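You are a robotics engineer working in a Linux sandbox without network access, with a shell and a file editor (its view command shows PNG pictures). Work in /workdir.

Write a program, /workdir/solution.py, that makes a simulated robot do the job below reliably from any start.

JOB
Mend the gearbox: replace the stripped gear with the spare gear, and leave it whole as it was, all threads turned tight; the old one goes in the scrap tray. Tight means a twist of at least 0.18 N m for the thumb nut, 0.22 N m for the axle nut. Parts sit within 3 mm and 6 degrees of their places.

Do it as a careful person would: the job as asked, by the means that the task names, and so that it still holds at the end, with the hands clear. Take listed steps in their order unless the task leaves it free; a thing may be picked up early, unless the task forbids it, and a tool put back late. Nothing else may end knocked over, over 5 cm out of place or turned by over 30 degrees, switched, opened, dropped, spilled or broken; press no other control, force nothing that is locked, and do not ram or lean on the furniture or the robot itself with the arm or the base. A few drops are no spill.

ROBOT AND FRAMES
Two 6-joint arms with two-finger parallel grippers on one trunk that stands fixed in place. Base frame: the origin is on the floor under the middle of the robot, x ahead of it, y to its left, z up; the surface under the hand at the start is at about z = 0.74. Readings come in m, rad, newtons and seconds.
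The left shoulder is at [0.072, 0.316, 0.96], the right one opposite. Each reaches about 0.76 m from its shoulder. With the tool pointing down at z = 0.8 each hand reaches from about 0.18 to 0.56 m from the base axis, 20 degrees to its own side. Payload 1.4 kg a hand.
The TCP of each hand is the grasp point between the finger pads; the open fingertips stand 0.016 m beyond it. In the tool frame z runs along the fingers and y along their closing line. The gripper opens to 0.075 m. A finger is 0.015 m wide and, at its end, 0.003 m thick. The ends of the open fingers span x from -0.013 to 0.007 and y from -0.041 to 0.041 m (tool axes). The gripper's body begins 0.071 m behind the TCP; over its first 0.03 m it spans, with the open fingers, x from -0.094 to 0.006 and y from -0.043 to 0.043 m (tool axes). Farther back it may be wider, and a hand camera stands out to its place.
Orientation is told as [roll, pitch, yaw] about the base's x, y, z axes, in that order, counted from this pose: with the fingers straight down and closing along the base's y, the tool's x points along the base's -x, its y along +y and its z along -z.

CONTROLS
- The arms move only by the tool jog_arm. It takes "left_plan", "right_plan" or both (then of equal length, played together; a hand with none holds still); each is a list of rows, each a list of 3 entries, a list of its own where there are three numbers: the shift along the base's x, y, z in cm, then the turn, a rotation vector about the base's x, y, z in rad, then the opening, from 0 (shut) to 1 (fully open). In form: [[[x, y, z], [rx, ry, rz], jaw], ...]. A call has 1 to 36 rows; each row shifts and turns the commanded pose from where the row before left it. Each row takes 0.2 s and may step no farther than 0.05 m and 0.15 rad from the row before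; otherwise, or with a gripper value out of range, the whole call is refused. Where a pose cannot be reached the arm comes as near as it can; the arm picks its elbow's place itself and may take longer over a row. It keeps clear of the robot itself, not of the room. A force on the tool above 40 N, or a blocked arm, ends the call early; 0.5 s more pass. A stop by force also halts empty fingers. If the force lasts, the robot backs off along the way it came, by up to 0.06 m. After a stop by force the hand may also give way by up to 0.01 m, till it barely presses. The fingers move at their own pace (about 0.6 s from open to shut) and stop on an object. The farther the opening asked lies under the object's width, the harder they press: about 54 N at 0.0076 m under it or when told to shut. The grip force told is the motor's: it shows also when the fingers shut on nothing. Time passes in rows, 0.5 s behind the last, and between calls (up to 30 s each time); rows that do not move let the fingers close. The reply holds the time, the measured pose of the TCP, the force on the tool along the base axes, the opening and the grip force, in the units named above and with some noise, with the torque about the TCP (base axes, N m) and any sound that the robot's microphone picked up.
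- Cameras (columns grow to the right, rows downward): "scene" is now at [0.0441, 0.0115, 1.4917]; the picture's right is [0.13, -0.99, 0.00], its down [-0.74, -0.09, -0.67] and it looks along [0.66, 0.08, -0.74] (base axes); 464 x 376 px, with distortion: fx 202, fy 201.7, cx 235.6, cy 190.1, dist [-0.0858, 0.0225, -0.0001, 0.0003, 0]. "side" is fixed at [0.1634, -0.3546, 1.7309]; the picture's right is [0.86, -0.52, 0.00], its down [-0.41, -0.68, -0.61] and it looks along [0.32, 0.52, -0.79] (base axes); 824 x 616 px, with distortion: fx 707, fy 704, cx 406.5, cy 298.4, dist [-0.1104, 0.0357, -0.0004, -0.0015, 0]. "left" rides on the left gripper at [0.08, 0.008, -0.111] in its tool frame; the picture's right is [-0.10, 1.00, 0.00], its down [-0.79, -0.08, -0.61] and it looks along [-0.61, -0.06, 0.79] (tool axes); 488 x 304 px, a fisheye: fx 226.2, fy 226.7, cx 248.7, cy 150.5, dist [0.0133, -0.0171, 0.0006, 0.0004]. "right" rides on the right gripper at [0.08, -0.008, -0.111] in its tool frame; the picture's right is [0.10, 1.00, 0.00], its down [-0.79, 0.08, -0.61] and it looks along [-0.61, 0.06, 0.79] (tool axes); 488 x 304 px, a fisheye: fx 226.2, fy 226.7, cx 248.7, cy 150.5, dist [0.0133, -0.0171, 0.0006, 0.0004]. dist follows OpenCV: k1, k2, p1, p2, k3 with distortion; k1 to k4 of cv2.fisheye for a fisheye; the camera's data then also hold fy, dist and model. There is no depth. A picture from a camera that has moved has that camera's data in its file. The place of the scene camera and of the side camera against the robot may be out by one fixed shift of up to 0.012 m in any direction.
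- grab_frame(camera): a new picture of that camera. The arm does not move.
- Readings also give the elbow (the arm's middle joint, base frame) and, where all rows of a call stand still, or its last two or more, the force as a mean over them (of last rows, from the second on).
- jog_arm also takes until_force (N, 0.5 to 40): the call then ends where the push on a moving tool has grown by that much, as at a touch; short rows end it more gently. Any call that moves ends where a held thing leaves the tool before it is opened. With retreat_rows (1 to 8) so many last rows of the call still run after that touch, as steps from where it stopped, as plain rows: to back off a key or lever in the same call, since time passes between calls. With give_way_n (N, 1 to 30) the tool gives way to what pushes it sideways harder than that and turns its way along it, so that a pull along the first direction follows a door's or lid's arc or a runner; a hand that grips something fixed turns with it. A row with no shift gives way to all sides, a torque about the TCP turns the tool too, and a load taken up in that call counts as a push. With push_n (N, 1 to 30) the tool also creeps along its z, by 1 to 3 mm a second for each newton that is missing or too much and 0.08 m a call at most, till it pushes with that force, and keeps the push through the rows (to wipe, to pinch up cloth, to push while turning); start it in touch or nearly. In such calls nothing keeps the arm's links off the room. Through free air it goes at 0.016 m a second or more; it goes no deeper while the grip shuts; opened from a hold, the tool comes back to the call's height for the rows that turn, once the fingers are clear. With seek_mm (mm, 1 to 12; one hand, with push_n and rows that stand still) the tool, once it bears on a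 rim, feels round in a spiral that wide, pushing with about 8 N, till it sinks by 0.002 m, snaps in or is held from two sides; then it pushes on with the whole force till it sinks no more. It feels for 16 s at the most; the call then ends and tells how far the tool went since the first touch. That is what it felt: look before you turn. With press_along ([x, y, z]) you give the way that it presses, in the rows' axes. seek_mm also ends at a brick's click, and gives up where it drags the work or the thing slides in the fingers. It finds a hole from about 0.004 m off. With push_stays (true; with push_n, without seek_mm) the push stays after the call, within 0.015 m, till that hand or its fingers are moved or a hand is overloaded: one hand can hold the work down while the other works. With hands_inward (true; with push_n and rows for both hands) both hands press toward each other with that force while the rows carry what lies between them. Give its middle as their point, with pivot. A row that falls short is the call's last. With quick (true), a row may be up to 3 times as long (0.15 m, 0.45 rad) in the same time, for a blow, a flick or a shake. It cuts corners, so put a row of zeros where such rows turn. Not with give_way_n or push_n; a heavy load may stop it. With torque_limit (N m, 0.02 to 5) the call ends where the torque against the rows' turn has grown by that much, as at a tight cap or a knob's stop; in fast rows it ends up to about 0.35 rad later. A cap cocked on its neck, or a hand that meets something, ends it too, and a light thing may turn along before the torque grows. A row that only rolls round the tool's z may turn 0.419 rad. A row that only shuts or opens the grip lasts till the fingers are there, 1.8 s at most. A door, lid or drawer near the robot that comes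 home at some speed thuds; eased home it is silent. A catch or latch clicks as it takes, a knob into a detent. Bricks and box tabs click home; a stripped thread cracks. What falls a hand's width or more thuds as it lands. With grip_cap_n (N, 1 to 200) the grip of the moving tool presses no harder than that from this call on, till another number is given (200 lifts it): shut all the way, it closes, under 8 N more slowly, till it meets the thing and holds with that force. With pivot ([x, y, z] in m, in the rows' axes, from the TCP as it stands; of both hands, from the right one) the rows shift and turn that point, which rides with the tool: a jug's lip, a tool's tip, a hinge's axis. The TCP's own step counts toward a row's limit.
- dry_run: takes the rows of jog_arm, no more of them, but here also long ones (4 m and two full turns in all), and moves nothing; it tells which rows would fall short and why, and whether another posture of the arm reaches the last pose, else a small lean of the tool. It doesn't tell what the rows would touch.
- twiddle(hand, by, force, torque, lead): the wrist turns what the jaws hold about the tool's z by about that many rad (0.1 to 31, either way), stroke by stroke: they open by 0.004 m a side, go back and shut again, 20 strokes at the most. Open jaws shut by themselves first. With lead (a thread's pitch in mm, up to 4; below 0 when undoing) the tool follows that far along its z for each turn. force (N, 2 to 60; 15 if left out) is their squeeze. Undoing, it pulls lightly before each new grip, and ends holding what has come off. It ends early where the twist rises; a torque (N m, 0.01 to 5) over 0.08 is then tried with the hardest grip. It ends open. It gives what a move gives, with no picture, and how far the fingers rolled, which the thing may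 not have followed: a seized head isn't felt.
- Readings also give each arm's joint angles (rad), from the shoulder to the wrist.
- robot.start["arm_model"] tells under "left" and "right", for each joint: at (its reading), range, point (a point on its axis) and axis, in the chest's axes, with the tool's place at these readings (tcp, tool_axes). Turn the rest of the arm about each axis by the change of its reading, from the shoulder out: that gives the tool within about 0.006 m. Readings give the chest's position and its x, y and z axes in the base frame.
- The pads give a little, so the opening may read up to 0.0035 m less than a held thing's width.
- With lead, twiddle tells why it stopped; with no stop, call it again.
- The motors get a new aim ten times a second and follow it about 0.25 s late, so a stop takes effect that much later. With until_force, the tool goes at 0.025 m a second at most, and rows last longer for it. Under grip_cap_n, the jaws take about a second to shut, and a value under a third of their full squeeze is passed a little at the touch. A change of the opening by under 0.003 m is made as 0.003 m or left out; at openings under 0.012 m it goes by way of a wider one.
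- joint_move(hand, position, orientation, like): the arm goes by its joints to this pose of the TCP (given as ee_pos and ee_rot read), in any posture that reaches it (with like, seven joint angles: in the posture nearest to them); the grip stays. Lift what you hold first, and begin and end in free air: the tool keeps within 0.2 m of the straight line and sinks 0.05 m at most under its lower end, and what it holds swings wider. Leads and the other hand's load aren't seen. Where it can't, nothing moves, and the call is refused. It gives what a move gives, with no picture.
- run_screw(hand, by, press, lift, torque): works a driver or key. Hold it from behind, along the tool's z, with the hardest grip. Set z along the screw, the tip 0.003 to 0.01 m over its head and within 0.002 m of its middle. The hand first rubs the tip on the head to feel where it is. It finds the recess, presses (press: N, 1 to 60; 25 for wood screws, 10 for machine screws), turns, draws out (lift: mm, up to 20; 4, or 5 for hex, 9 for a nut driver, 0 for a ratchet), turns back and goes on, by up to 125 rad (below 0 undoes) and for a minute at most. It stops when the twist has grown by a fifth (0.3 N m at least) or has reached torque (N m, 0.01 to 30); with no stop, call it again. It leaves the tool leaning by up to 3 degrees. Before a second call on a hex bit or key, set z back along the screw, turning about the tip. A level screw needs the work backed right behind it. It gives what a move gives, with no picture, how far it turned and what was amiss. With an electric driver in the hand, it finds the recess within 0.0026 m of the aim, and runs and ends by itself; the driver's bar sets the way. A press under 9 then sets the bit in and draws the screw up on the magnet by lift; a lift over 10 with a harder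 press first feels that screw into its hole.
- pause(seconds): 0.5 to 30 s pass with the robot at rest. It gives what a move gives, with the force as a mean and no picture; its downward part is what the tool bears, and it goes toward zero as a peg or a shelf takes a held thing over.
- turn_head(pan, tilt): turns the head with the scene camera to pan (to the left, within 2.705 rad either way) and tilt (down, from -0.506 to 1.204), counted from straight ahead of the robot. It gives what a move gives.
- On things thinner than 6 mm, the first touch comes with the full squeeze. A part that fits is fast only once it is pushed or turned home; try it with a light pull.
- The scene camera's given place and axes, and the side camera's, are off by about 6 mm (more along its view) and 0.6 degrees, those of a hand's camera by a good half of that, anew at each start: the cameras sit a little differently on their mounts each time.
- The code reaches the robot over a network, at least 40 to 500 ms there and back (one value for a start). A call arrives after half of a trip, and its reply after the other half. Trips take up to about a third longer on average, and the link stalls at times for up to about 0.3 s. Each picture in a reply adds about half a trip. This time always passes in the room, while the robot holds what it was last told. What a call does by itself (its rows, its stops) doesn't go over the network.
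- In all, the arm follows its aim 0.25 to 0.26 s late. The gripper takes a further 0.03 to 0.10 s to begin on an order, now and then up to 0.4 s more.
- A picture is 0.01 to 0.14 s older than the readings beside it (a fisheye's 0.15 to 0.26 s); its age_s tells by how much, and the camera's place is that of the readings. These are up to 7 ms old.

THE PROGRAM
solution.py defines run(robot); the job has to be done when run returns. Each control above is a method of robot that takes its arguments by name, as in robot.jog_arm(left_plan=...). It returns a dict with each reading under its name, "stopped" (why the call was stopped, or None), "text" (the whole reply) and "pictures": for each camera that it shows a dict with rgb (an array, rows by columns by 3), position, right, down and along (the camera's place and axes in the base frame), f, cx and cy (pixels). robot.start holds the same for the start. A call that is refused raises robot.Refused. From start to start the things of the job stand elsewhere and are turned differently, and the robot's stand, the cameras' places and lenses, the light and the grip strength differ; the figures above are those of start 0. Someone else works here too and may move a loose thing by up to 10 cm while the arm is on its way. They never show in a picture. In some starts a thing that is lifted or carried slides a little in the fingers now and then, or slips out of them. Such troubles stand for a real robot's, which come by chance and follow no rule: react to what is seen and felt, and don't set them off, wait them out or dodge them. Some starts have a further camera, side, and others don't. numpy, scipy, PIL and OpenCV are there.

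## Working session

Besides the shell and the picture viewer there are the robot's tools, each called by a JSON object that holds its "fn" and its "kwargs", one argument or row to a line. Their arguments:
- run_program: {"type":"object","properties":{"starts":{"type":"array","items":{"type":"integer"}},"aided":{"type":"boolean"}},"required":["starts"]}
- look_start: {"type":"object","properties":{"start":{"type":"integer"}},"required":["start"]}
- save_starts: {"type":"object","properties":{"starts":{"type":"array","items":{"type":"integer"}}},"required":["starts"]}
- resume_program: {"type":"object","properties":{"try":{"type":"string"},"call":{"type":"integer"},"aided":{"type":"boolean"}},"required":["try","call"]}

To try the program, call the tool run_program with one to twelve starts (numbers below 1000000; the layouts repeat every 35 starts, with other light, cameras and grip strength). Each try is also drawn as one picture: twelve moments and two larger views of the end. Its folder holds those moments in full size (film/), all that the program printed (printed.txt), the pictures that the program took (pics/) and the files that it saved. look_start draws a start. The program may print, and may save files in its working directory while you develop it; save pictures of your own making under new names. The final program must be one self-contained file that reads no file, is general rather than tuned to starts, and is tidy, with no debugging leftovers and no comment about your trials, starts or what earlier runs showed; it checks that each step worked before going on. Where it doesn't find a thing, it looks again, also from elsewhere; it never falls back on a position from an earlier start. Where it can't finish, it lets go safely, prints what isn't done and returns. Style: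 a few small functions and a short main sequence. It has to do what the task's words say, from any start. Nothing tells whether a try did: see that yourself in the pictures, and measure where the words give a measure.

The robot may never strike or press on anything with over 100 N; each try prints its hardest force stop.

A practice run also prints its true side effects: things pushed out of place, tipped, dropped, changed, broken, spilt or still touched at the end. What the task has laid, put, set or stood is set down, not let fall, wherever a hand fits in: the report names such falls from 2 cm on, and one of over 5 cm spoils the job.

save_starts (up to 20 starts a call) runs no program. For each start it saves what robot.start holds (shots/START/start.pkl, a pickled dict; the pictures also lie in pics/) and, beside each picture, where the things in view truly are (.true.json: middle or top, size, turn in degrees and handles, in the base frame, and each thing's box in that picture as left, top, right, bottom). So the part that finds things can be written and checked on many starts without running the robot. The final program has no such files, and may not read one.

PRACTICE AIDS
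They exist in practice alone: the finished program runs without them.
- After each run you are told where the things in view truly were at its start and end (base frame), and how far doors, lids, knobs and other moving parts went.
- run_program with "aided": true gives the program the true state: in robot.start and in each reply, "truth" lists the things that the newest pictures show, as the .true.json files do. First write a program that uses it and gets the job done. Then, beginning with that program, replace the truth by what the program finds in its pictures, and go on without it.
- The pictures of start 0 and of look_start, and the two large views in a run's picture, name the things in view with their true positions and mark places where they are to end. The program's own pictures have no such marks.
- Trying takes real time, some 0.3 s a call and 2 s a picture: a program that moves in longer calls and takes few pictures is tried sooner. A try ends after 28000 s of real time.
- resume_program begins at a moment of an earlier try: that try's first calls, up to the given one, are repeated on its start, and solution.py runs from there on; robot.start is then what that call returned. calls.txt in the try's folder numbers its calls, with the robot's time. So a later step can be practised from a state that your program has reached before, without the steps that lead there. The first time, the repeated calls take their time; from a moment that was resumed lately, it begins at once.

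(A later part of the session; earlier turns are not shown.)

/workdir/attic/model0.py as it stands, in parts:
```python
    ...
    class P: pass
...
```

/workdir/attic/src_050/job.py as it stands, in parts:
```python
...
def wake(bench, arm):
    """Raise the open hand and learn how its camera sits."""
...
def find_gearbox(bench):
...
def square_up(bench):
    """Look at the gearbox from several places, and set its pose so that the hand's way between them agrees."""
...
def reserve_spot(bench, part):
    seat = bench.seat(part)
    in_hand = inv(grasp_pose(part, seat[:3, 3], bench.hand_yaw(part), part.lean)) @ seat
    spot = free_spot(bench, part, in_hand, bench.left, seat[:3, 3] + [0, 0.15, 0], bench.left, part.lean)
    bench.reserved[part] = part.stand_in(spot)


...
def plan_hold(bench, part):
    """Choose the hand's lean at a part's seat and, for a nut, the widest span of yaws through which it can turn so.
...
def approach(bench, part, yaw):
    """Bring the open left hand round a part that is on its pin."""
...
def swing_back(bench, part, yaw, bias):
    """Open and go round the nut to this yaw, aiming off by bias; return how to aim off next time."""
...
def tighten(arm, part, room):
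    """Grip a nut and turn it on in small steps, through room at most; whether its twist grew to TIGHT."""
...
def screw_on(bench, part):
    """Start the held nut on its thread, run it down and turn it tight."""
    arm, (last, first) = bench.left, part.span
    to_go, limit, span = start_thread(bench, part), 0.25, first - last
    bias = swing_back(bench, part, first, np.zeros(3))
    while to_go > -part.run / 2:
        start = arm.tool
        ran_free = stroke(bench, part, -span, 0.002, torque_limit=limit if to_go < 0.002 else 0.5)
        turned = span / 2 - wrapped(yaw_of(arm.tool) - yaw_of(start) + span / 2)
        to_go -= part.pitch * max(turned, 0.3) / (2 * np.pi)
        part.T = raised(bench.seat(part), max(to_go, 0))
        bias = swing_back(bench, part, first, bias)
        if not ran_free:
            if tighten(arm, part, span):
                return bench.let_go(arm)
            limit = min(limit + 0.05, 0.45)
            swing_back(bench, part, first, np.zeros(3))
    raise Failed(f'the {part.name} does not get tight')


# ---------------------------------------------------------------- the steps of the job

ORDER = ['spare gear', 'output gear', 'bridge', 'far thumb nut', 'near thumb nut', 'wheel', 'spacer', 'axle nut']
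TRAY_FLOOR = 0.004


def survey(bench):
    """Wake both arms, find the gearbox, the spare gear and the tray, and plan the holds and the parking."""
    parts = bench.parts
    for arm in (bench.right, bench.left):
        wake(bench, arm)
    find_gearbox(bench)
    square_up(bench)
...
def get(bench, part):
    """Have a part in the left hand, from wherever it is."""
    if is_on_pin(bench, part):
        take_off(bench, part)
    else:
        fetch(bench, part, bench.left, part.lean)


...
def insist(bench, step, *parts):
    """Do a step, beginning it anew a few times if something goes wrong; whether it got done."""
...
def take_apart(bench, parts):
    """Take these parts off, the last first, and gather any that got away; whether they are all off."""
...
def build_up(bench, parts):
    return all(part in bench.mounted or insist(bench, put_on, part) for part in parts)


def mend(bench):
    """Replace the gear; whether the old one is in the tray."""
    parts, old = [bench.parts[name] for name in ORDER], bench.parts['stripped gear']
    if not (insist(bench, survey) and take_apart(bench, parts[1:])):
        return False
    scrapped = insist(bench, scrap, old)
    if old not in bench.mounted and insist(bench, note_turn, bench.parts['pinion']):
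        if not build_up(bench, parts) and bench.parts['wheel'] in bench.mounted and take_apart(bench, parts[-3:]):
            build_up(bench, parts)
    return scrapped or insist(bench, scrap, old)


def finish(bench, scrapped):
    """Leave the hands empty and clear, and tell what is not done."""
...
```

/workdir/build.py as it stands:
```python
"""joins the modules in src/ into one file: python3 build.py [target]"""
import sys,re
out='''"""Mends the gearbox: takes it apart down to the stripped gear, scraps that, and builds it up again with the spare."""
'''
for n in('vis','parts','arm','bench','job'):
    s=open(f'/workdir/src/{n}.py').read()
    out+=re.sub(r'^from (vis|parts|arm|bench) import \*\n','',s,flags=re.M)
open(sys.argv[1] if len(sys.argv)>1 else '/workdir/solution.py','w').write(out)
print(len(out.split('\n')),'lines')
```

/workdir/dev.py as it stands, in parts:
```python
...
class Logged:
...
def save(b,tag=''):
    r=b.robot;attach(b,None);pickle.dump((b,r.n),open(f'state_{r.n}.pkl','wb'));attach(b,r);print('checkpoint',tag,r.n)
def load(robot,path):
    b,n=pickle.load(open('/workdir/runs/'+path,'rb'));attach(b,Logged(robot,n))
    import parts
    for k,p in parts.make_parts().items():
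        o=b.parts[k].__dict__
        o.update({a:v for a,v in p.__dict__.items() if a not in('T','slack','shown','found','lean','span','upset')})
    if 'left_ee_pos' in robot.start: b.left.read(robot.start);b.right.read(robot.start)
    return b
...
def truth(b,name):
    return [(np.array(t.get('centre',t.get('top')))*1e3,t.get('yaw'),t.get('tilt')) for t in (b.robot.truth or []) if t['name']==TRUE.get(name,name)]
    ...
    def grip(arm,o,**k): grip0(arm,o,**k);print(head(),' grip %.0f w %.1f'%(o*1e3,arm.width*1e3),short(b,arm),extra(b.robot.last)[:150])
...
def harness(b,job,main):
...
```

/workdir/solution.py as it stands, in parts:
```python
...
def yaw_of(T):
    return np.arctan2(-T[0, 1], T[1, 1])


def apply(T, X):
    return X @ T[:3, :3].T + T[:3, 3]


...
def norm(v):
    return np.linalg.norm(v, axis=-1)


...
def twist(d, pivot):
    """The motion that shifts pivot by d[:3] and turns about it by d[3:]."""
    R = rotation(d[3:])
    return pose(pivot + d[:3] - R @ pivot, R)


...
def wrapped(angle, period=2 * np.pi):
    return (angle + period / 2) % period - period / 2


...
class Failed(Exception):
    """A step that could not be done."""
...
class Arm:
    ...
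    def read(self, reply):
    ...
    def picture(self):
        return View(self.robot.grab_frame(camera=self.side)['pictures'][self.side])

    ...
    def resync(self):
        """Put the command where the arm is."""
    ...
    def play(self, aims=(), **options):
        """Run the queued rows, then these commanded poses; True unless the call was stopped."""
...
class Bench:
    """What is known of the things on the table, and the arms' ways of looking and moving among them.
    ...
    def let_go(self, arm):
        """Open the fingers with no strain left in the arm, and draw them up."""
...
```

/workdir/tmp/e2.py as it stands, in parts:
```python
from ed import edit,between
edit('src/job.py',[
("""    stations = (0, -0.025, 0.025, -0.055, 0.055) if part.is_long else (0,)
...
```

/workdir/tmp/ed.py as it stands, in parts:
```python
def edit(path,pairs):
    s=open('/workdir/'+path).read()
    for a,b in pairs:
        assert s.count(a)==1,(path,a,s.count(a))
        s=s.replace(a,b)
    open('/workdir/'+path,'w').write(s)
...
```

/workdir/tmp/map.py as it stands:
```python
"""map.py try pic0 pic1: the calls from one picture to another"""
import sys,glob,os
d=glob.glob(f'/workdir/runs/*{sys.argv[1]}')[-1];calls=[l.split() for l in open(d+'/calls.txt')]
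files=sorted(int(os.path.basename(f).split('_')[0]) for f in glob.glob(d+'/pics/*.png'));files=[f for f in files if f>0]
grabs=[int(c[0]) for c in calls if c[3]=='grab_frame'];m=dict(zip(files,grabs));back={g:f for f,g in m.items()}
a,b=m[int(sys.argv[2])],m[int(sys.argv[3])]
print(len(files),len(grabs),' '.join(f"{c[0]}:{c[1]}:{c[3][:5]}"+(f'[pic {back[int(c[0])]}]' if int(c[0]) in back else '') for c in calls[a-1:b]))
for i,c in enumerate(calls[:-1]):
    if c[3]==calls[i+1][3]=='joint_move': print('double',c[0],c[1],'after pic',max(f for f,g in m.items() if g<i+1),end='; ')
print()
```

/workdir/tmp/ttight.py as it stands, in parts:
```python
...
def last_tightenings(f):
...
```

```bash
cd /workdir; ls -d runs/038* runs/039*; for d in runs/038* runs/039*; do echo "== $d"; head -c 1500 $d/printed.txt; done; diff runs/038*/solution.py runs/039*/solution.py | head -40
```

```text
runs/038_start135
runs/039_start135
== runs/038_start135
near thumb nut truth [(array([457., 187., 821.]), 99.0, 0)]
  undo 0:0.12 1:0.29 3:0.27 5:0.18 6:0.22 8:0.22 10:0.21 11:0.22 13:0.21 15:0.19 17:0.17 18:0.27 19:0.32 21:0.32 23:0.33 25:0.30 27:0.28 28:0.20 30:0.23 32:0.18 34:0.14 36:0.09
  AUDIT near thumb nut peak 0.33 free 0.10 -> 0.24
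axle nut truth [(array([457., 300., 891.]), -129.0, 0)]
  undo 0:0.14 0:0.39 1:0.61 3:0.49 5:0.46 7:0.34 10:0.29 12:0.19 14:0.11 16:0.06 18:0.08 20:0.07 21:0.10 23:0.08 25:0.08 26:0.07 28:0.09 30:0.06 32:0.07 33:0.06 35:0.07 37:0.09
  AUDIT axle nut peak 0.61 free 0.08 -> 0.53
far thumb nut truth [(array([457., 348., 821.]), -32.0, 0), (array([457., 187., 822.]), 146.0, 0)]
  undo 0:0.09 1:0.30 3:0.20 4:0.29 5:0.33 7:0.35 9:0.33 11:0.33 13:0.30 15:0.26 16:0.23 18:0.15 20:0.11 22:0.09 24:0.10 26:0.09 28:0.09 29:0.07 31:0.10 33:0.09 34:0.03 36:0.09
  AUDIT far thumb nut peak 0.35 free 0.07 -> 0.28
== runs/039_start135
 sweep 1 start true [99.0] w 0.0255 grip 55.3
   cmd 2 hand 0.1 true [99.0] M [ 22.  -5. -14.] F [1. 0. 0.] w 25.5
   cmd 5 hand 1.1 true [100.0] M [-17.   8. -43.] F [2. 1. 0.] w 25.5
   cmd 7 hand 3.5 true [103.0] M [ -7.  16. -35.] F [ 3.  2. -1.] w 25.5
   cmd 9 hand 6.1 true [105.0] M [  6.   6. -30.] F [3. 0. 0.] w 25.5
   cmd 11 hand 8.4 true [107.0] M [  5.   3. -22.] F [ 3. -0.  1.] w 25.5
   cmd 14 hand 11.1 true [110.0] M [  1.   8. -23.] F [1. 1. 0.] w 25.5
   cmd 16 hand 13.7 true [113.0] M [ -1.   5. -14.] F [ 3. -0.  1.] w 25.5
   cmd 18 hand 16.2 true [115.0] M [  2.   7. -11.] F [2. 0. 1.] w 25.5
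   cmd 21 hand 18.7 true [118.0] M [ 12.  12. -13.] F [3. 0. 1.] w 25.5
   cmd 23 hand 20.9 true [120.0] M [ 11.   5. -10.] F [2. 0. 1.] w 25.5
   cmd 25 hand 23.3 true [123.0] M [  6.  10. -11.] F [ 2. -0.  2.] w 25.5
   cmd 28 hand 25.9 true [125.0] M [18.  9. -9.] F [ 3. -0.  2.] w 25.5
   cmd 30 hand 28.0 true [128.0] M [ 21.   5. -12.] F [ 2. -1.  2.] w 25.5
   cmd 32 hand 30.3 true [130.0] M [23.  8. -9.] F [ 4. -1.  3.] w 25.5
   cmd 34 hand 32.4 true [132.0] M [24.  2. -4.] F [ 3. -0.  2.] w 25.5
   cmd 37 hand 34.8 true [134.0] M [18. 15. -8.] F [3. 0. 4.] w 25.5
   cmd 39 hand 37.1 true [137.0] M [28.  6. -4.] F [ 2. -0.  2.] w 25.5
   cmd 41 hand 39.6 true [139.0] M [22. 10. -9.] F [ 4. -1.  4.] w 25.5
   cmd 44 hand 41.8 true [141.0] M [23.  3. -9.] F [ 3. -0.  3.] w 25.5
   cmd 46 hand 44.3 true [144.0] M [23. 12. -7.] F [3. 0. 2.] w 25.5
   cmd 48 hand 4,7c4,8
< def measure(b,part):
<     arm=b.left;first,last=part.span
<     job.approach(b,part,first+0.2)
<     print(part.name,'truth',truth(b,part.name))
---
> def tyaw(b,part):
>     b.left.picture()
>     return [t[1] for t in truth(b,part.name) if np.linalg.norm(t[0][:2]/1e3-part.T[:2,3])<.02]
> def sweep(b,part,sign,n,stop=None):
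>     arm=b.left
9,16c10,14
<     start,out=arm.reading,[]
<     for a in np.arange(0.03,1.0,0.03):
<         arm.play([job.twist(np.r_[0,0,0,0,0,a],part.T[:3,3])@start]*3)
<         out.append((np.degrees(job.wrapped(job.yaw_of(arm.reading)-job.yaw_of(start))),-arm.torque[2]))
<     t=np.array(out)
<     print('  undo',' '.join('%.0f:%.2f'%x for x in out[:22]))
<     print('  AUDIT %s peak %.2f free %.2f -> %.2f'%(part.name,t[:,1].max(),np.median(t[-6:,1]),t[:,1].max()-np.median(t[-6:,1])))
<     b.let_go(arm)
---
>     start=arm.reading;print(' sweep',sign,'start true',tyaw(b,part),'w',arm.width,'grip',b.robot.last['left_gripper_force'])
>     for a in 0.04*np.arange(1,n+1):
>         arm.play([job.twist(np.r_[0,0,0,0,0,sign*a],part.T[:3,3])@start]*3)
>         print('   cmd %.0f hand %.1f true %s M %s F %s w %.1f'%(np.degrees(a),np.degrees(job.wrapped(job.yaw_of(arm.reading)-job.yaw_of(start))),tyaw(b,part),(arm.torque*100).round(),arm.force.round(),arm.width*1e3))
>         if stop and arm.torque[2]>stop: break
23,26c21,29
<     for n in('near thumb nut','axle nut'): measure(b,P[n])
<     job.reserve_spot(b,P['wheel'])
<     for n in('axle nut','spacer','wheel'): job.insist(b,job.put_aside,P[n])
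<     measure(b,P['far thumb nut'])
---
>     part=P['near thumb nut'];first,last=part.span
>     job.approach(b,part,first+1.0)
>     sweep(b,part,1,22)
>     job.swing_back(b,part,first+2,np.zeros(3))
>     sweep(b,part,-1,30,0.6)
>     b.left.resync();print('after resync',tyaw(b,part))
>     job.swing_back(b,part,first+1,np.zeros(3));print('after opening',tyaw(b,part))
>     sweep(b,part,1,22)
```

```bash
cd /workdir && awk '/sweep|after/{print ""; print; next} {gsub(/[\[\]]/," "); printf "%s/%s:%s ", $4,$6,$10}' runs/039*/printed.txt | cut -c1-700; echo; python3 tmp/ttight.py 041 far | cut -c1-150;  python3 tmp/ttight.py 040 far | cut -c1-150; python3 tmp/ttight.py 049 far | cut -c1-150
```

```text
 sweep 1 start true [99.0] w 0.0255 grip 55.3
0.1/99.0:-14. 1.1/100.0:-43. 3.5/103.0:-35. 6.1/105.0:-30. 8.4/107.0:-22. 11.1/110.0:-23. 13.7/113.0:-14. 16.2/115.0:-11. 18.7/118.0:-13. 20.9/120.0:-10. 23.3/123.0:-11. 25.9/125.0:-9. 28.0/128.0:-12. 30.3/130.0:-9. 32.4/132.0:-4. 34.8/134.0:-8. 37.1/137.0:-4. 39.6/139.0:-9. 41.8/141.0:-9. 44.3/144.0:-7. 46.0/146.0:-7. 48.7/149.0:-8. 
 sweep -1 start true [149.0] w 0.0258 grip 56.5
-0.8/148.0:9. -2.9/146.0:8. -5.2/144.0:8. -7.6/141.0:8. -9.8/139.0:8. -12.0/137.0:8. -14.5/134.0:7. -16.5/132.0:8. -19.1/130.0:9. -21.2/128.0:4. -23.5/125.0:9. -25.6/123.0:10. -27.7/121.0:10. -29.7/119.0:11. -32.1/117.0:15. -34.4/114.0:21. -36.3/113.0:21. -38.1/111.0:23. -40.1/109.0:30. -42.4/107.0:37. -44.3/105.0:39. -46.3/103.0:38. -48.3/101.0:45. -50.5/99.0:52. -52.9/98.0:47. -55.5/98.0:42. -58.0/97.0:38. -60.9/97.0:29. -63.6/97.0:30. -65.6/97.0:26. 
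after resync [97.0]

after opening [97.0]

 sweep 1 start true [97.0] w 0.0258 grip 55.8
0.2/97.0:-10. 0.6/97.0:-46. 3.1/100.0:-39. 5.8/102.0:-35. 8.4/105.0:-32. 10.7/107.0:-26. 13.3/110.0:-24. 16.1/113.0:-17. 18.6/115.0:-12. 20.8/117.0:-14. 23.4/120.0:-10. 25.9/122.0:-8. 28.0/125.0:-13. 30.6/127.0:-7. 32.6/129.0:-9. 35.0/131.0:-8. 37.2/134.0:-11. 39.6/136.0:-9. 41.6/138.0:-6. 44.0/141.0:-4. 46.5/143.0:-6. 48.3/145.0:-8. 

156 far 799 g50 0:0.49 2:0.57 F [1 0 0]
157 far 735 g50 0:0.34 3:0.42 5:0.46 8:0.50 F [1 0 1]
158 far 942 g60 0:0.46 2:0.47 F [0 0 0]
159 far 702 g59 0:0.39 2:0.41 5:0.50 7:0.55 F [-2 -1  0]
160 far 753 g51 0:0.24 3:0.24 5:0.33 7:0.46 10:0.51 F [1 0 1]
162 far 744 g57 0:0.46 2:0.54 F [0 0 0]
163 far 795 g53 0:0.44 2:0.50 5:0.52 F [2 1 1]
164 far 815 g52 0:0.39 2:0.48 6:0.47 F [2 1 0]
165 far 704 g60 0:0.34 3:0.30 6:0.33 9:0.40 10:0.57 13:0.60 F [ 0 -1  0]
167 far 928 g54 0:0.16 2:0.25 4:0.42 7:0.55 9:0.51 F [3 0 2]
144 far 729 g51 0:0.26 3:0.22 5:0.28 7:0.48 10:0.56 F [3 1 1]
145 far 868 g58 0:0.51 2:0.62 F [1 0 1]
146 far 716 g59 0:0.48 2:0.52 F [-2  0  0]
147 far 675 g52 0:0.26 3:0.28 5:0.38 8:0.50 10:0.53 F [0 0 1]
148 far 726 g56 0:0.33 2:0.44 4:0.54 7:0.59 F [0 0 1]
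149 far 859 g56 0:0.04 0:0.50 3:0.60 F [-1  0 -1]
150 far 719 g60 0:-0.02 2:0.22 4:0.36 6:0.47 9:0.52 F [-1  0  0]
151 far 1581 g51 0:0.03 0:0.50 3:0.49 F [-2  0  0]
152 far 742 g52 0:0.22 2:0.31 5:0.39 7:0.45 10:0.50 F [-4 -1  0]
153 far 746 g58 0:-0.01 1:0.34 4:0.25 7:0.27 9:0.39 12:0.48 14:0.51 F [0 0 0]
154 far 693 g51 0:0.34 3:0.19 6:0.11 9:0.25 11:0.36 13:0.46 15:0.51 F [-1  0 -1]
155 far 756 g56 0:0.37 3:0.34 6:0.26 9:0.34 11:0.40 13:0.44 16:0.52 19:0.59 F [-1 -1 -1]
204 far 978 g51 0:-0.03 2:0.20 3:0.37 6:0.46 9:0.50 F [1 0 2]
205 far 863 g56 0:-0.01 1:0.23 4:0.39 6:0.40 9:0.44 11:0.50 14:0.55 F [0 0 2]
206 far 748 g55 0:0.08 1:0.43 3:0.49 6:0.60 F [0 0 0]
207 far 792 g52 0:0.43 2:0.52 5:0.55 F [1 0 0]
208 far 1132 g54 0:0.36 2:0.41 6:0.33 9:0.26 12:0.22 14:0.34 17:0.39 19:0.48 22:0.51 F [-1 -1 -2]
209 far 990 g60 0:-0.10 1:0.32 3:0.46 6:0.50 F [-1  0 -1]
210 far 1114 g54 0:0.45 2:0.53 F [0 0 0]
211 far 689 g58 0:0.01 1:0.43 3:0.50 5:0.58 F [-3 -2  0]
212 far 773 g50 0:0.41 2:0.58 4:0.62 F [0 0 0]
213 far 1039 g52 0:0.14 2:0.22 5:0.28 7:0.44 9:0.47 12:0.53 F [-5 -3  0]
214 far 1370 g51 0:0.06 1:0.37 3:0.44 6:0.52 8:0.58 F [1 0 1]
215 far 1043 g58 0:0.02 1:0.32 3:0.42 6:0.45 9:0.45 F [1 0 1]
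```

```bash
cd /workdir && cat > tmp/tyaws.py <<'E'
"""true turn of each thumb nut from its tightening to the end, from the logs of aided runs"""
from ttight import *
moved=0;count=0
for f in sorted(sum((glob.glob(f'/workdir/runs/{r}*/log.pkl') for r in sys.argv[1:]),[])):
    L,out=last_tightenings(f);ends={}
    for c in out:
        p=np.array(c[0][1]['left_ee_pos'])
        if c[-1][1]['left_torque'][2]>.44: ends[tuple(np.round(p[1:]/.03))]=(c[-1][0],p)
    row=[]
    for n0,p in ends.values():
        name='axle nut' if p[2]>.87 else 'thumb nut';seq=[]
        for n,_,k,r in L:
            for t in (r.get('truth') or []) if n>n0 and _=='grab_frame' else []:
                if t['name']==name and np.linalg.norm(np.array(t['centre'][:2])-p[:2])<.025 and (not seq or seq[-1]!=t['yaw']): seq.append(t['yaw'])
        count+=1;moved+=len(seq)>1
        if len(seq)>1: row.append((name,np.round(p,2),seq))
    if row: print(f.split('/')[-2],row)
print(count,'tightened nuts,',moved,'turned afterwards')
E
cd tmp && python3 tyaws.py 040 041 046 049 | cut -c1-200 | tail; cd ..
cat > tmp/harness_seat.py <<'E'
"""practice only: resumed at a try's end, finds how far each nut was turned past its seat, by its true angle"""
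import sys;sys.path.insert(0,'/workdir')
from dev import *
import job, pickle
def tyaw(b,part):
    b.left.picture()
    return [t[1] for t in truth(b,part.name) if np.linalg.norm(t[0][:2]/1e3-part.T[:2,3])<.02]
def sweep(b,part,sign,n,stop=None):
    arm=b.left;before=tyaw(b,part)
    arm.grip(0,grip_cap_n=200)
    start,out=arm.reading,[];after=tyaw(b,part)
    for a in 0.04*np.arange(1,n+1):
        arm.play([job.twist(np.r_[0,0,0,0,0,sign*a],part.T[:3,3])@start]*3)
        out.append('%.0f/%s:%.2f'%(np.degrees(job.wrapped(job.yaw_of(arm.reading)-job.yaw_of(start))),'%.0f'%(tyaw(b,part)+[np.nan])[0],abs(arm.torque[2])))
        if stop and arm.torque[2]>stop: break
    print(part.name,'undo' if sign>0 else 'tighten','open',before,'shut',after,' '.join(out))
def measure(b,part,start):
    first,last=part.span
    job.approach(b,part,start)
    sweep(b,part,1,20)
    job.swing_back(b,part,min(start+1,last),np.zeros(3))
    sweep(b,part,-1,28,0.52)
    b.let_go(b.left)
def run(robot):
    s0=pickle.load(open('/workdir/shots/0/start.pkl','rb'))
    r=Logged(robot);r.start={**s0,**robot.start}
    b=job.Bench(r);P=b.parts
    job.wake(b,b.left);job.find_gearbox(b);job.square_up(b)
    for n in job.ORDER: job.plan_hold(b,P[n])
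    job.reserve_spot(b,P['wheel'])
    for n in('axle nut','spacer','wheel'): job.insist(b,job.put_aside,P[n])
    measure(b,P['far thumb nut'],P['far thumb nut'].span[0]+.2)
    measure(b,P['near thumb nut'],0.)
E
cp tmp/harness_seat.py solution.py
```

```text
040_start144 [('thumb nut', array([0.51, 0.29, 0.83]), [-46.0, -45.0])]
040_start153 [('thumb nut', array([0.51, 0.29, 0.83]), [-21.0, -20.0])]
040_start155 [('thumb nut', array([0.46, 0.3 , 0.83]), [-30.0, -29.0])]
046_start186 [('thumb nut', array([0.51, 0.3 , 0.83]), [44.0, 45.0])]
140 tightened nuts, 4 turned afterwards
```

{"fn": "resume_program", "kwargs": {
  "try": "050_start226",
  "call": 1010,
  "aided": true
}}

```text
start 226: the program ran to its end; ended at 3200 s after 351 calls; force stops 0; side effects: none; picture: runs/058_start226/film.png
truly, at the start (base frame, m): spare gear middle [0.516, -0.016, 0.754], turned 25.0 degrees; output gear middle [0.507, 0.3, 0.827], turned -90.0 degrees; drive wheel middle [0.507, 0.3, 0.854], turned -90.0 degrees; bearing bridge middle [0.507, 0.267, 0.809], turned -90.0 degrees; spacer middle [0.507, 0.3, 0.877], turned -90.0 degrees; thumb nut middle [0.507, 0.187, 0.821], turned -90.0 degrees; axle nut middle [0.507, 0.3, 0.891], turned -90.0 degrees; stripped gear middle [0.507, 0.257, 0.786], turned -90.0 degrees; scrap tray top [0.539, -0.163, 0.744], turned -122.0 degrees; scrap tray middle [0.539, -0.163, 0.754], turned -122.0 degrees
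truly, at the end (base frame, m): spare gear middle [0.507, 0.257, 0.786], turned 18.0 degrees; output gear middle [0.507, 0.3, 0.827], turned -90.0 degrees; drive wheel middle [0.482, 0.482, 0.758], turned -6.0 degrees; bearing bridge middle [0.507, 0.267, 0.809], turned -90.0 degrees; spacer middle [0.418, 0.383, 0.744], turned -154.0 degrees; thumb nut middle [0.507, 0.348, 0.821], turned -34.0 degrees; thumb nut middle [0.507, 0.187, 0.821], turned 96.0 degrees; axle nut middle [0.378, 0.305, 0.749], turned 75.0 degrees; stripped gear middle [0.541, -0.16, 0.758], turned -124.0 degrees; scrap tray top [0.539, -0.163, 0.744], turned -122.0 degrees; scrap tray middle [0.539, -0.163, 0.754], turned -122.0 degrees; leaflet middle [0.867, 0.086, 0.873], turned -99.0 degrees
far thumb nut undo open [-21.0] shut [-21.0] 0/-21:0.20 3/-18:0.22 5/-16:0.16 7/-13:0.11 10/-11:0.11 12/-8:0.10 15/-6:0.11 17/-3:0.08 20/-1:0.06 22/1:0.06 24/4:0.07 26/6:0.03 29/8:0.07 31/11:0.07 34/13:0.06 36/16:0.03 38/17:0.06 41/20:0.08 43/23:0.10 45/25:0.07
far thumb nut tighten open [25.0] shut [25.0] -1/24:0.02 -4/21:0.06 -6/19:0.06 -8/16:0.09 -10/14:0.06 -13/12:0.11 -15/9:0.09 -17/7:0.08 -20/5:0.05 -22/2:0.04 -24/0:0.06 -27/-3:0.03 -29/-5:0.08 -31/-7:0.07 -33/-9:0.12 -35/-12:0.14 -37/-14:0.16 -39/-16:0.16 -42/-18:0.24 -44/-20:0.26 -46/-23:0.34 -48/-25:0.39 -50/-27:0.40 -51/-28:0.42 -53/-30:0.47 -55/-32:0.49 -57/-34:0.55
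near thumb nut undo open [94.0] shut [94.0] 0/94:0.17 2/95:0.30 4/95:0.39 6/95:0.36 8/96:0.48 10/99:0.46 13/101:0.38 16/104:0.32 18/106:0.25 21/109:0.22 23/112:0.20 26/114:0.15 28/117:0.14 31/119:0.13 33/121:0.10 36/124:0.10 38/126:0.05 40/129:0.07 43/131:0.03 45/134:0.04
near thumb nut tighten open [135.0] shut [135.0] -1/135:0.09 -3/132:0.06 -6/130:0.07 -8/128:0.06 -10/125:0.10 -12/124:0.09 -15/121:0.07 -17/119:0.12 -19/117:0.13 -21/115:0.17 -23/113:0.18 -25/111:0.23 -27/109:0.25 -30/107:0.26 -32/105:0.32 -34/105:0.35 -36/104:0.26 -39/104:0.16 -41/104:0.23 -43/104:0.33 -45/103:0.37 -47/101:0.49 -49/100:0.49 -51/98:0.46 -53/96:0.54
```

```bash
cd /workdir && python3 build.py && cmp solution.py attic/solution_050.py && echo restored
```

```text
1926 lines
restored
```

```bash
cd /workdir; cd tmp; ls ../runs/050_start226/pics | grep left.png | awk -F_ '$1>780 && $1<835' | sort -n | tr '\n' ' '; python3 - <<'E'
import subprocess,glob,os
f=sorted(int(os.path.basename(x).split('_')[0]) for x in glob.glob('/workdir/runs/050_start226/pics/*.png'));i=f.index(813)
print(subprocess.run(['python3','map.py','050_start226',str(f[i-3]),str(f[i+1])],capture_output=True,text=True).stdout)
E
```

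```text
783_left.png 787_left.png 792_left.png 796_left.png 801_left.png 813_left.png 818_left.png 826_left.png 828_left.png 172 172 731:1851.9:grab_[pic 792] 732:1857.9:jog_a 733:1858.9:joint 734:1863.2:jog_a 735:1863.5:grab_[pic 796] 736:1865.4:jog_a 737:1870.4:jog_a 738:1871.4:joint 739:1875.4:jog_a 740:1875.7:grab_[pic 801] 741:1877.4:jog_a 742:1878.7:jog_a 743:1879.8:jog_a 744:1881.0:jog_a 745:1882.2:jog_a 746:1883.4:jog_a 747:1884.6:jog_a 748:1885.8:jog_a 749:1886.8:joint 750:1888.2:jog_a 751:1890.6:jog_a 752:1890.9:grab_[pic 813] 753:1893.8:jog_a 754:1900.8:jog_a 755:1903.4:jog_a 756:1904.5:joint 757:1904.7:grab_[pic 818]
double 444 1196.2 after pic 492; double 1006 2604.0 after pic 1072; 
```

```bash
cd /workdir && cat > tmp/harness_seat2.py <<'E'
"""practice only: resumed at the end of a nut's tightening, follows its true angle through letting go, then finds its seat"""
import sys;sys.path.insert(0,'/workdir')
from dev import *
import job, pickle
def run(robot):
    s0=pickle.load(open('/workdir/shots/0/start.pkl','rb'))
    print(' | '.join(l for l in robot.start['text'].split('\n') if l.startswith('left')))
    r=Logged(robot);r.start={**s0,**robot.start}
    b=job.Bench(r);arm=b.left;arm.opening=0;part=b.parts['far thumb nut'];centre=job.apply(arm.reading,job.PAD)
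    def tyaw():
        arm.picture()
        return ([t[1] for t in truth(b,part.name) if np.linalg.norm(t[0][:2]/1e3-centre[:2])<.025]+[np.nan])[0]
    print('end of tightening',tyaw());arm.read(r.pause(seconds=1));print('after 1 s',tyaw(),arm.torque,arm.force)
    arm.resync();print('after resync',tyaw(),arm.torque,arm.force)
    for sign,n in((1,14),(-1,24)):
        start,out=arm.reading,[]
        for a in 0.04*np.arange(1,n+1):
            arm.play([job.twist(np.r_[0,0,0,0,0,sign*a],centre)@start]*3)
            out.append('%.0f/%.0f:%.2f'%(np.degrees(job.wrapped(job.yaw_of(arm.reading)-job.yaw_of(start))),tyaw(),-sign*arm.torque[2]))
            if arm.torque[2]>.55: break
        print('undo' if sign>0 else 'tighten',' '.join(out),arm.force);arm.resync()
E
cp tmp/harness_seat2.py solution.py
```

```text
(no output)
```

{"fn": "resume_program", "kwargs": {
  "try": "050_start226",
  "call": 748,
  "aided": true
}}

```text
start 226: the program ran to its end; ended at 1942 s after 61 calls; force stops 0; side effects: drive nut0 is still touched; picture: runs/059_start226/film.png
truly, at the start (base frame, m): spare gear middle [0.516, -0.016, 0.754], turned 25.0 degrees; output gear middle [0.507, 0.3, 0.827], turned -90.0 degrees; drive wheel middle [0.507, 0.3, 0.854], turned -90.0 degrees; bearing bridge middle [0.507, 0.267, 0.809], turned -90.0 degrees; spacer middle [0.507, 0.3, 0.877], turned -90.0 degrees; thumb nut middle [0.507, 0.187, 0.821], turned -90.0 degrees; axle nut middle [0.507, 0.3, 0.891], turned -90.0 degrees; stripped gear middle [0.507, 0.257, 0.786], turned -90.0 degrees; scrap tray top [0.539, -0.163, 0.744], turned -122.0 degrees; scrap tray middle [0.539, -0.163, 0.754], turned -122.0 degrees
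truly, at the end (base frame, m): spare gear middle [0.507, 0.257, 0.786], turned 18.0 degrees; output gear middle [0.507, 0.3, 0.827], turned -90.0 degrees; drive wheel middle [0.48, 0.481, 0.758], turned -6.0 degrees; bearing bridge middle [0.507, 0.267, 0.809], turned -90.0 degrees; spacer middle [0.399, 0.207, 0.744], turned 107.0 degrees; thumb nut middle [0.507, 0.348, 0.821], turned -22.0 degrees; thumb nut middle [0.418, 0.147, 0.747], turned -5.0 degrees; axle nut middle [0.377, 0.27, 0.749], turned 176.0 degrees; stripped gear middle [0.541, -0.16, 0.758], turned -124.0 degrees; scrap tray top [0.539, -0.163, 0.744], turned -122.0 degrees; scrap tray middle [0.539, -0.163, 0.754], turned -122.0 degrees; leaflet middle [0.867, 0.086, 0.873], turned -99.0 degrees
left_ee_pos: [0.5098, 0.351, 0.8391] | left_ee_rot: [-0.08, -0.178, 1.736] | left_wrist_force: [-1.4, 0.5, -0.1] | left_torque: [0.09, -0.03, 0.54] | left_width: 0.0251 | left_gripper_force: 50.1 | left_joint angles: [-0.143, 0.712, 0.0, 1.405, 0.946, 1.751, 1.58] | left_elbow: [0.2499, 0.327, 1.1601] | left joints allow a turn about the tool's z of: [3.665, -0.524]
end of tightening -21.0
after 1 s -21.0 [0.1 0.1 0.4] [-1.1  0.4  0.7]
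after resync -21.0 [0.  0.1 0. ] [ 0.9 -0.1 -0.1]
undo 0/-21:0.23 2/-21:0.39 4/-20:0.46 6/-17:0.37 9/-14:0.33 12/-12:0.22 15/-9:0.17 17/-7:0.13 20/-4:0.08 22/-2:0.08 24/1:0.01 26/2:0.03 26/2:0.06 26/2:0.03 [-0.2 -0.3  0.9]
tighten -1/1:0.06 -3/-1:0.07 -6/-3:0.10 -8/-6:0.17 -10/-7:0.18 -12/-9:0.19 -14/-11:0.25 -16/-13:0.34 -18/-15:0.40 -20/-17:0.42 -22/-18:0.46 -24/-20:0.49 -26/-21:0.58 [ 1.6 -1.5 -0.2]
```

```bash
cd /workdir && python3 build.py && cmp solution.py attic/solution_050.py && echo restored
```

```text
1926 lines
restored
```

```bash
cd /workdir; sed -n '/^def harness/,$p' dev.py | cut -c1-220; grep -n "^def truth" -A6 dev.py | cut -c1-220; cat tmp/harness_full.py
```

```text
def harness(b,job,main):
    out,sys.stdout=sys.stdout,open('trace.txt','w',buffering=1)
    trace(b);steps(b,job)
    try: main()
    finally:
        dump(b);sys.stdout=out
        for l in open('trace.txt'):
            if l.startswith(('Trouble','Not done','For now')): print(l[:110].strip())
37:def truth(b,name):
38-    return [(np.array(t.get('centre',t.get('top')))*1e3,t.get('yaw'),t.get('tilt')) for t in (b.robot.truth or []) if t['name']==TRUE.get(name,name)]
39-def dump(b): pickle.dump((b.robot.log,b.robot.views),open('log.pkl','wb'))
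40-def trace(b):
41-    """print and record every fit and every move"""
42-    import bench,arm as A
43-    def short(b,arm):
import sys;sys.path.insert(0,'/workdir')
from dev import *
import job
def run(robot):
    b=job.Bench(Logged(robot))
    harness(b,job,lambda:job.finish(b,job.mend(b)))
```

```bash
cd /workdir/tmp && python3 - <<'E'
from ed import *
edit('src/job.py',[('''    raise Failed(f'the {part.name} does not get tight')


# ---------------------------------------------------------------- the steps''','''    raise Failed(f'the {part.name} does not get tight')


def retighten(bench, part):
    """Turn a nut that is already down tight once more."""
    arm, (last, first) = bench.left, part.span
    approach(bench, part, first)
    for _ in range(4):
        if tighten(arm, part, first - last):
            return bench.let_go(arm)
        swing_back(bench, part, first, np.zeros(3))
    raise Failed(f'the {part.name} does not stay tight')


# ---------------------------------------------------------------- the steps'''),
('''def mend(bench):
''','''def clamp_bridge(bench):
    """Go over both thumb nuts again, since the bridge settles under them."""
    for name in ('far thumb nut', 'near thumb nut'):
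        if not insist(bench, retighten, bench.parts[name]):
            print(f'Not done: the {name} may not be tight.')


def mend(bench):
'''),
('''    if old not in bench.mounted and insist(bench, note_turn, bench.parts['pinion']):
        if not build_up(bench, parts) and bench.parts['wheel'] in bench.mounted and take_apart(bench, parts[-3:]):
''','''    if old not in bench.mounted and insist(bench, note_turn, bench.parts['pinion']) and build_up(bench, parts[:-3]):
        clamp_bridge(bench)
        if not build_up(bench, parts) and bench.parts['wheel'] in bench.mounted and take_apart(bench, parts[-3:]):
''')])
E
cat > harness_twist.py <<'E'
"""practice only: the whole job, with each nut's twist measured at several stages (the reading at which it truly begins to turn on)"""
import sys;sys.path.insert(0,'/workdir')
from dev import *
import job
notes=[]
def tyaw(b,part):
    b.left.picture()
    return ([t[1] for t in truth(b,part.name) if np.linalg.norm(t[0][:2]/1e3-part.T[:2,3])<.02]+[np.nan])[0]
def probe(b,part,tag):
    arm=b.left;last,first=part.span
    job.approach(b,part,first);y0=tyaw(b,part)
    arm.grip(0,grip_cap_n=200)
    start,out,seen=arm.reading,[],[]
    for a in 0.025*np.arange(0,20):
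        if a: arm.play([job.twist(np.r_[0,0,0,0,0,-a],part.T[:3,3])@start]*3)
        d=(y0-tyaw(b,part)+180)%360-180;seen.append(arm.torque[2]);out.append('%.0f:%.2f'%(d,arm.torque[2]))
        if d>=2 or arm.torque[2]>.55: break
    print('PROBE',tag,part.name,y0,' '.join(out))
    notes.append('%s %s %.2f/%.0f'%(tag,part.name.split()[0],max(seen),d))
    b.let_go(arm)
def run(robot):
    b=job.Bench(Logged(robot));P=b.parts;far,near,axle=P['far thumb nut'],P['near thumb nut'],P['axle nut']
    look=lambda part,tag:job.insist(b,lambda b,part:probe(b,part,tag),part)
    def clamp(b):
        look(far,'A');job.insist(b,job.retighten,far)
        look(near,'B');job.insist(b,job.retighten,near)
        look(far,'C');save(b,'clamped')
    job.clamp_bridge=clamp
    def main():
        job.finish(b,job.mend(b))
        if axle in b.mounted:
            look(near,'D');look(axle,'E');job.reserve_spot(b,P['wheel'])
            if job.take_apart(b,[P[n] for n in('wheel','spacer','axle nut')]): look(far,'F')
    try: harness(b,job,main)
    finally: print('TWISTS (read/turned):',' | '.join(notes))
E
cd .. && python3 build.py && python3 tmp/lint.py && cp solution.py attic/solution_060_untested.py && grep -n "^def steps" -A22 dev.py | cut -c1-200
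```

```text
1945 lines
1945 lines
67:def steps(b,job):
68-    """print and checkpoint around the job's steps"""
69-    import arm as A,bench as B
70-    if getattr(job,'wrapped_steps',0): return
71-    job.wrapped_steps=1
72-    def show(r):
73-        if isinstance(r,job.Grasp): return '%s %s yaw %.0f lean %.0f w %.0f %s'%(r.arm.side,r.tool[:3,3]*1e3,np.degrees(A.yaw_of(r.tool)),np.degrees(A.lean_of(r.tool)),r.width*1e3,r.as_wished)
74-        if isinstance(r,np.ndarray) and r.shape==(4,4): return '%s up %s yaw %.0f'%(r[:3,3]*1e3,r[:3,2].round(2)*100,np.degrees(A.yaw_of(r)))
75-        return r
76-    def wrap(name,keep=False,result=False):
77-        f=getattr(job,name)
78-        def g(*a,**k):
79-            ps=[x for x in a if hasattr(x,'name')]
80-            if not result or name in('inspect',): print('>>',name,*[x.name for x in ps],flush=True)
81-            c=time.process_time();r=f(*a,**k);c=time.process_time()-c
82-            if keep:
83-                save(b,name+' '+' '.join(x.name for x in ps));print('   real time',time.strftime('%H:%M:%S'),*[(x.name,x.T is not None and x.T[:3,3]*1e3,truth(b,x.name)) for x in ps])
84-            elif result: print('<<',name,show(r),'cpu %.1f'%c if c>1 else '',*([show(ps[0].T),truth(b,ps[0].name)] if name in('inspect','is_in_tray') else []),flush=True)
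85-            if name in('is_bare','is_in_tray','inspect'): b.robot.views[-1]['tag']+=' %s %s'%(name,r)
86-            return r
87-        setattr(job,name,g)
88-    for n in('survey','put_aside','scrap','put_on'): wrap(n,True)
89-    for n in('find_gearbox','square_up','fetch','park','pecks','free_hands','lift_off','note_turn','withdraw','stray_poses','upright_poses'): wrap(n)
```

```bash
cd /workdir && cp tmp/harness_twist.py solution.py
```

```text
(no output)
```

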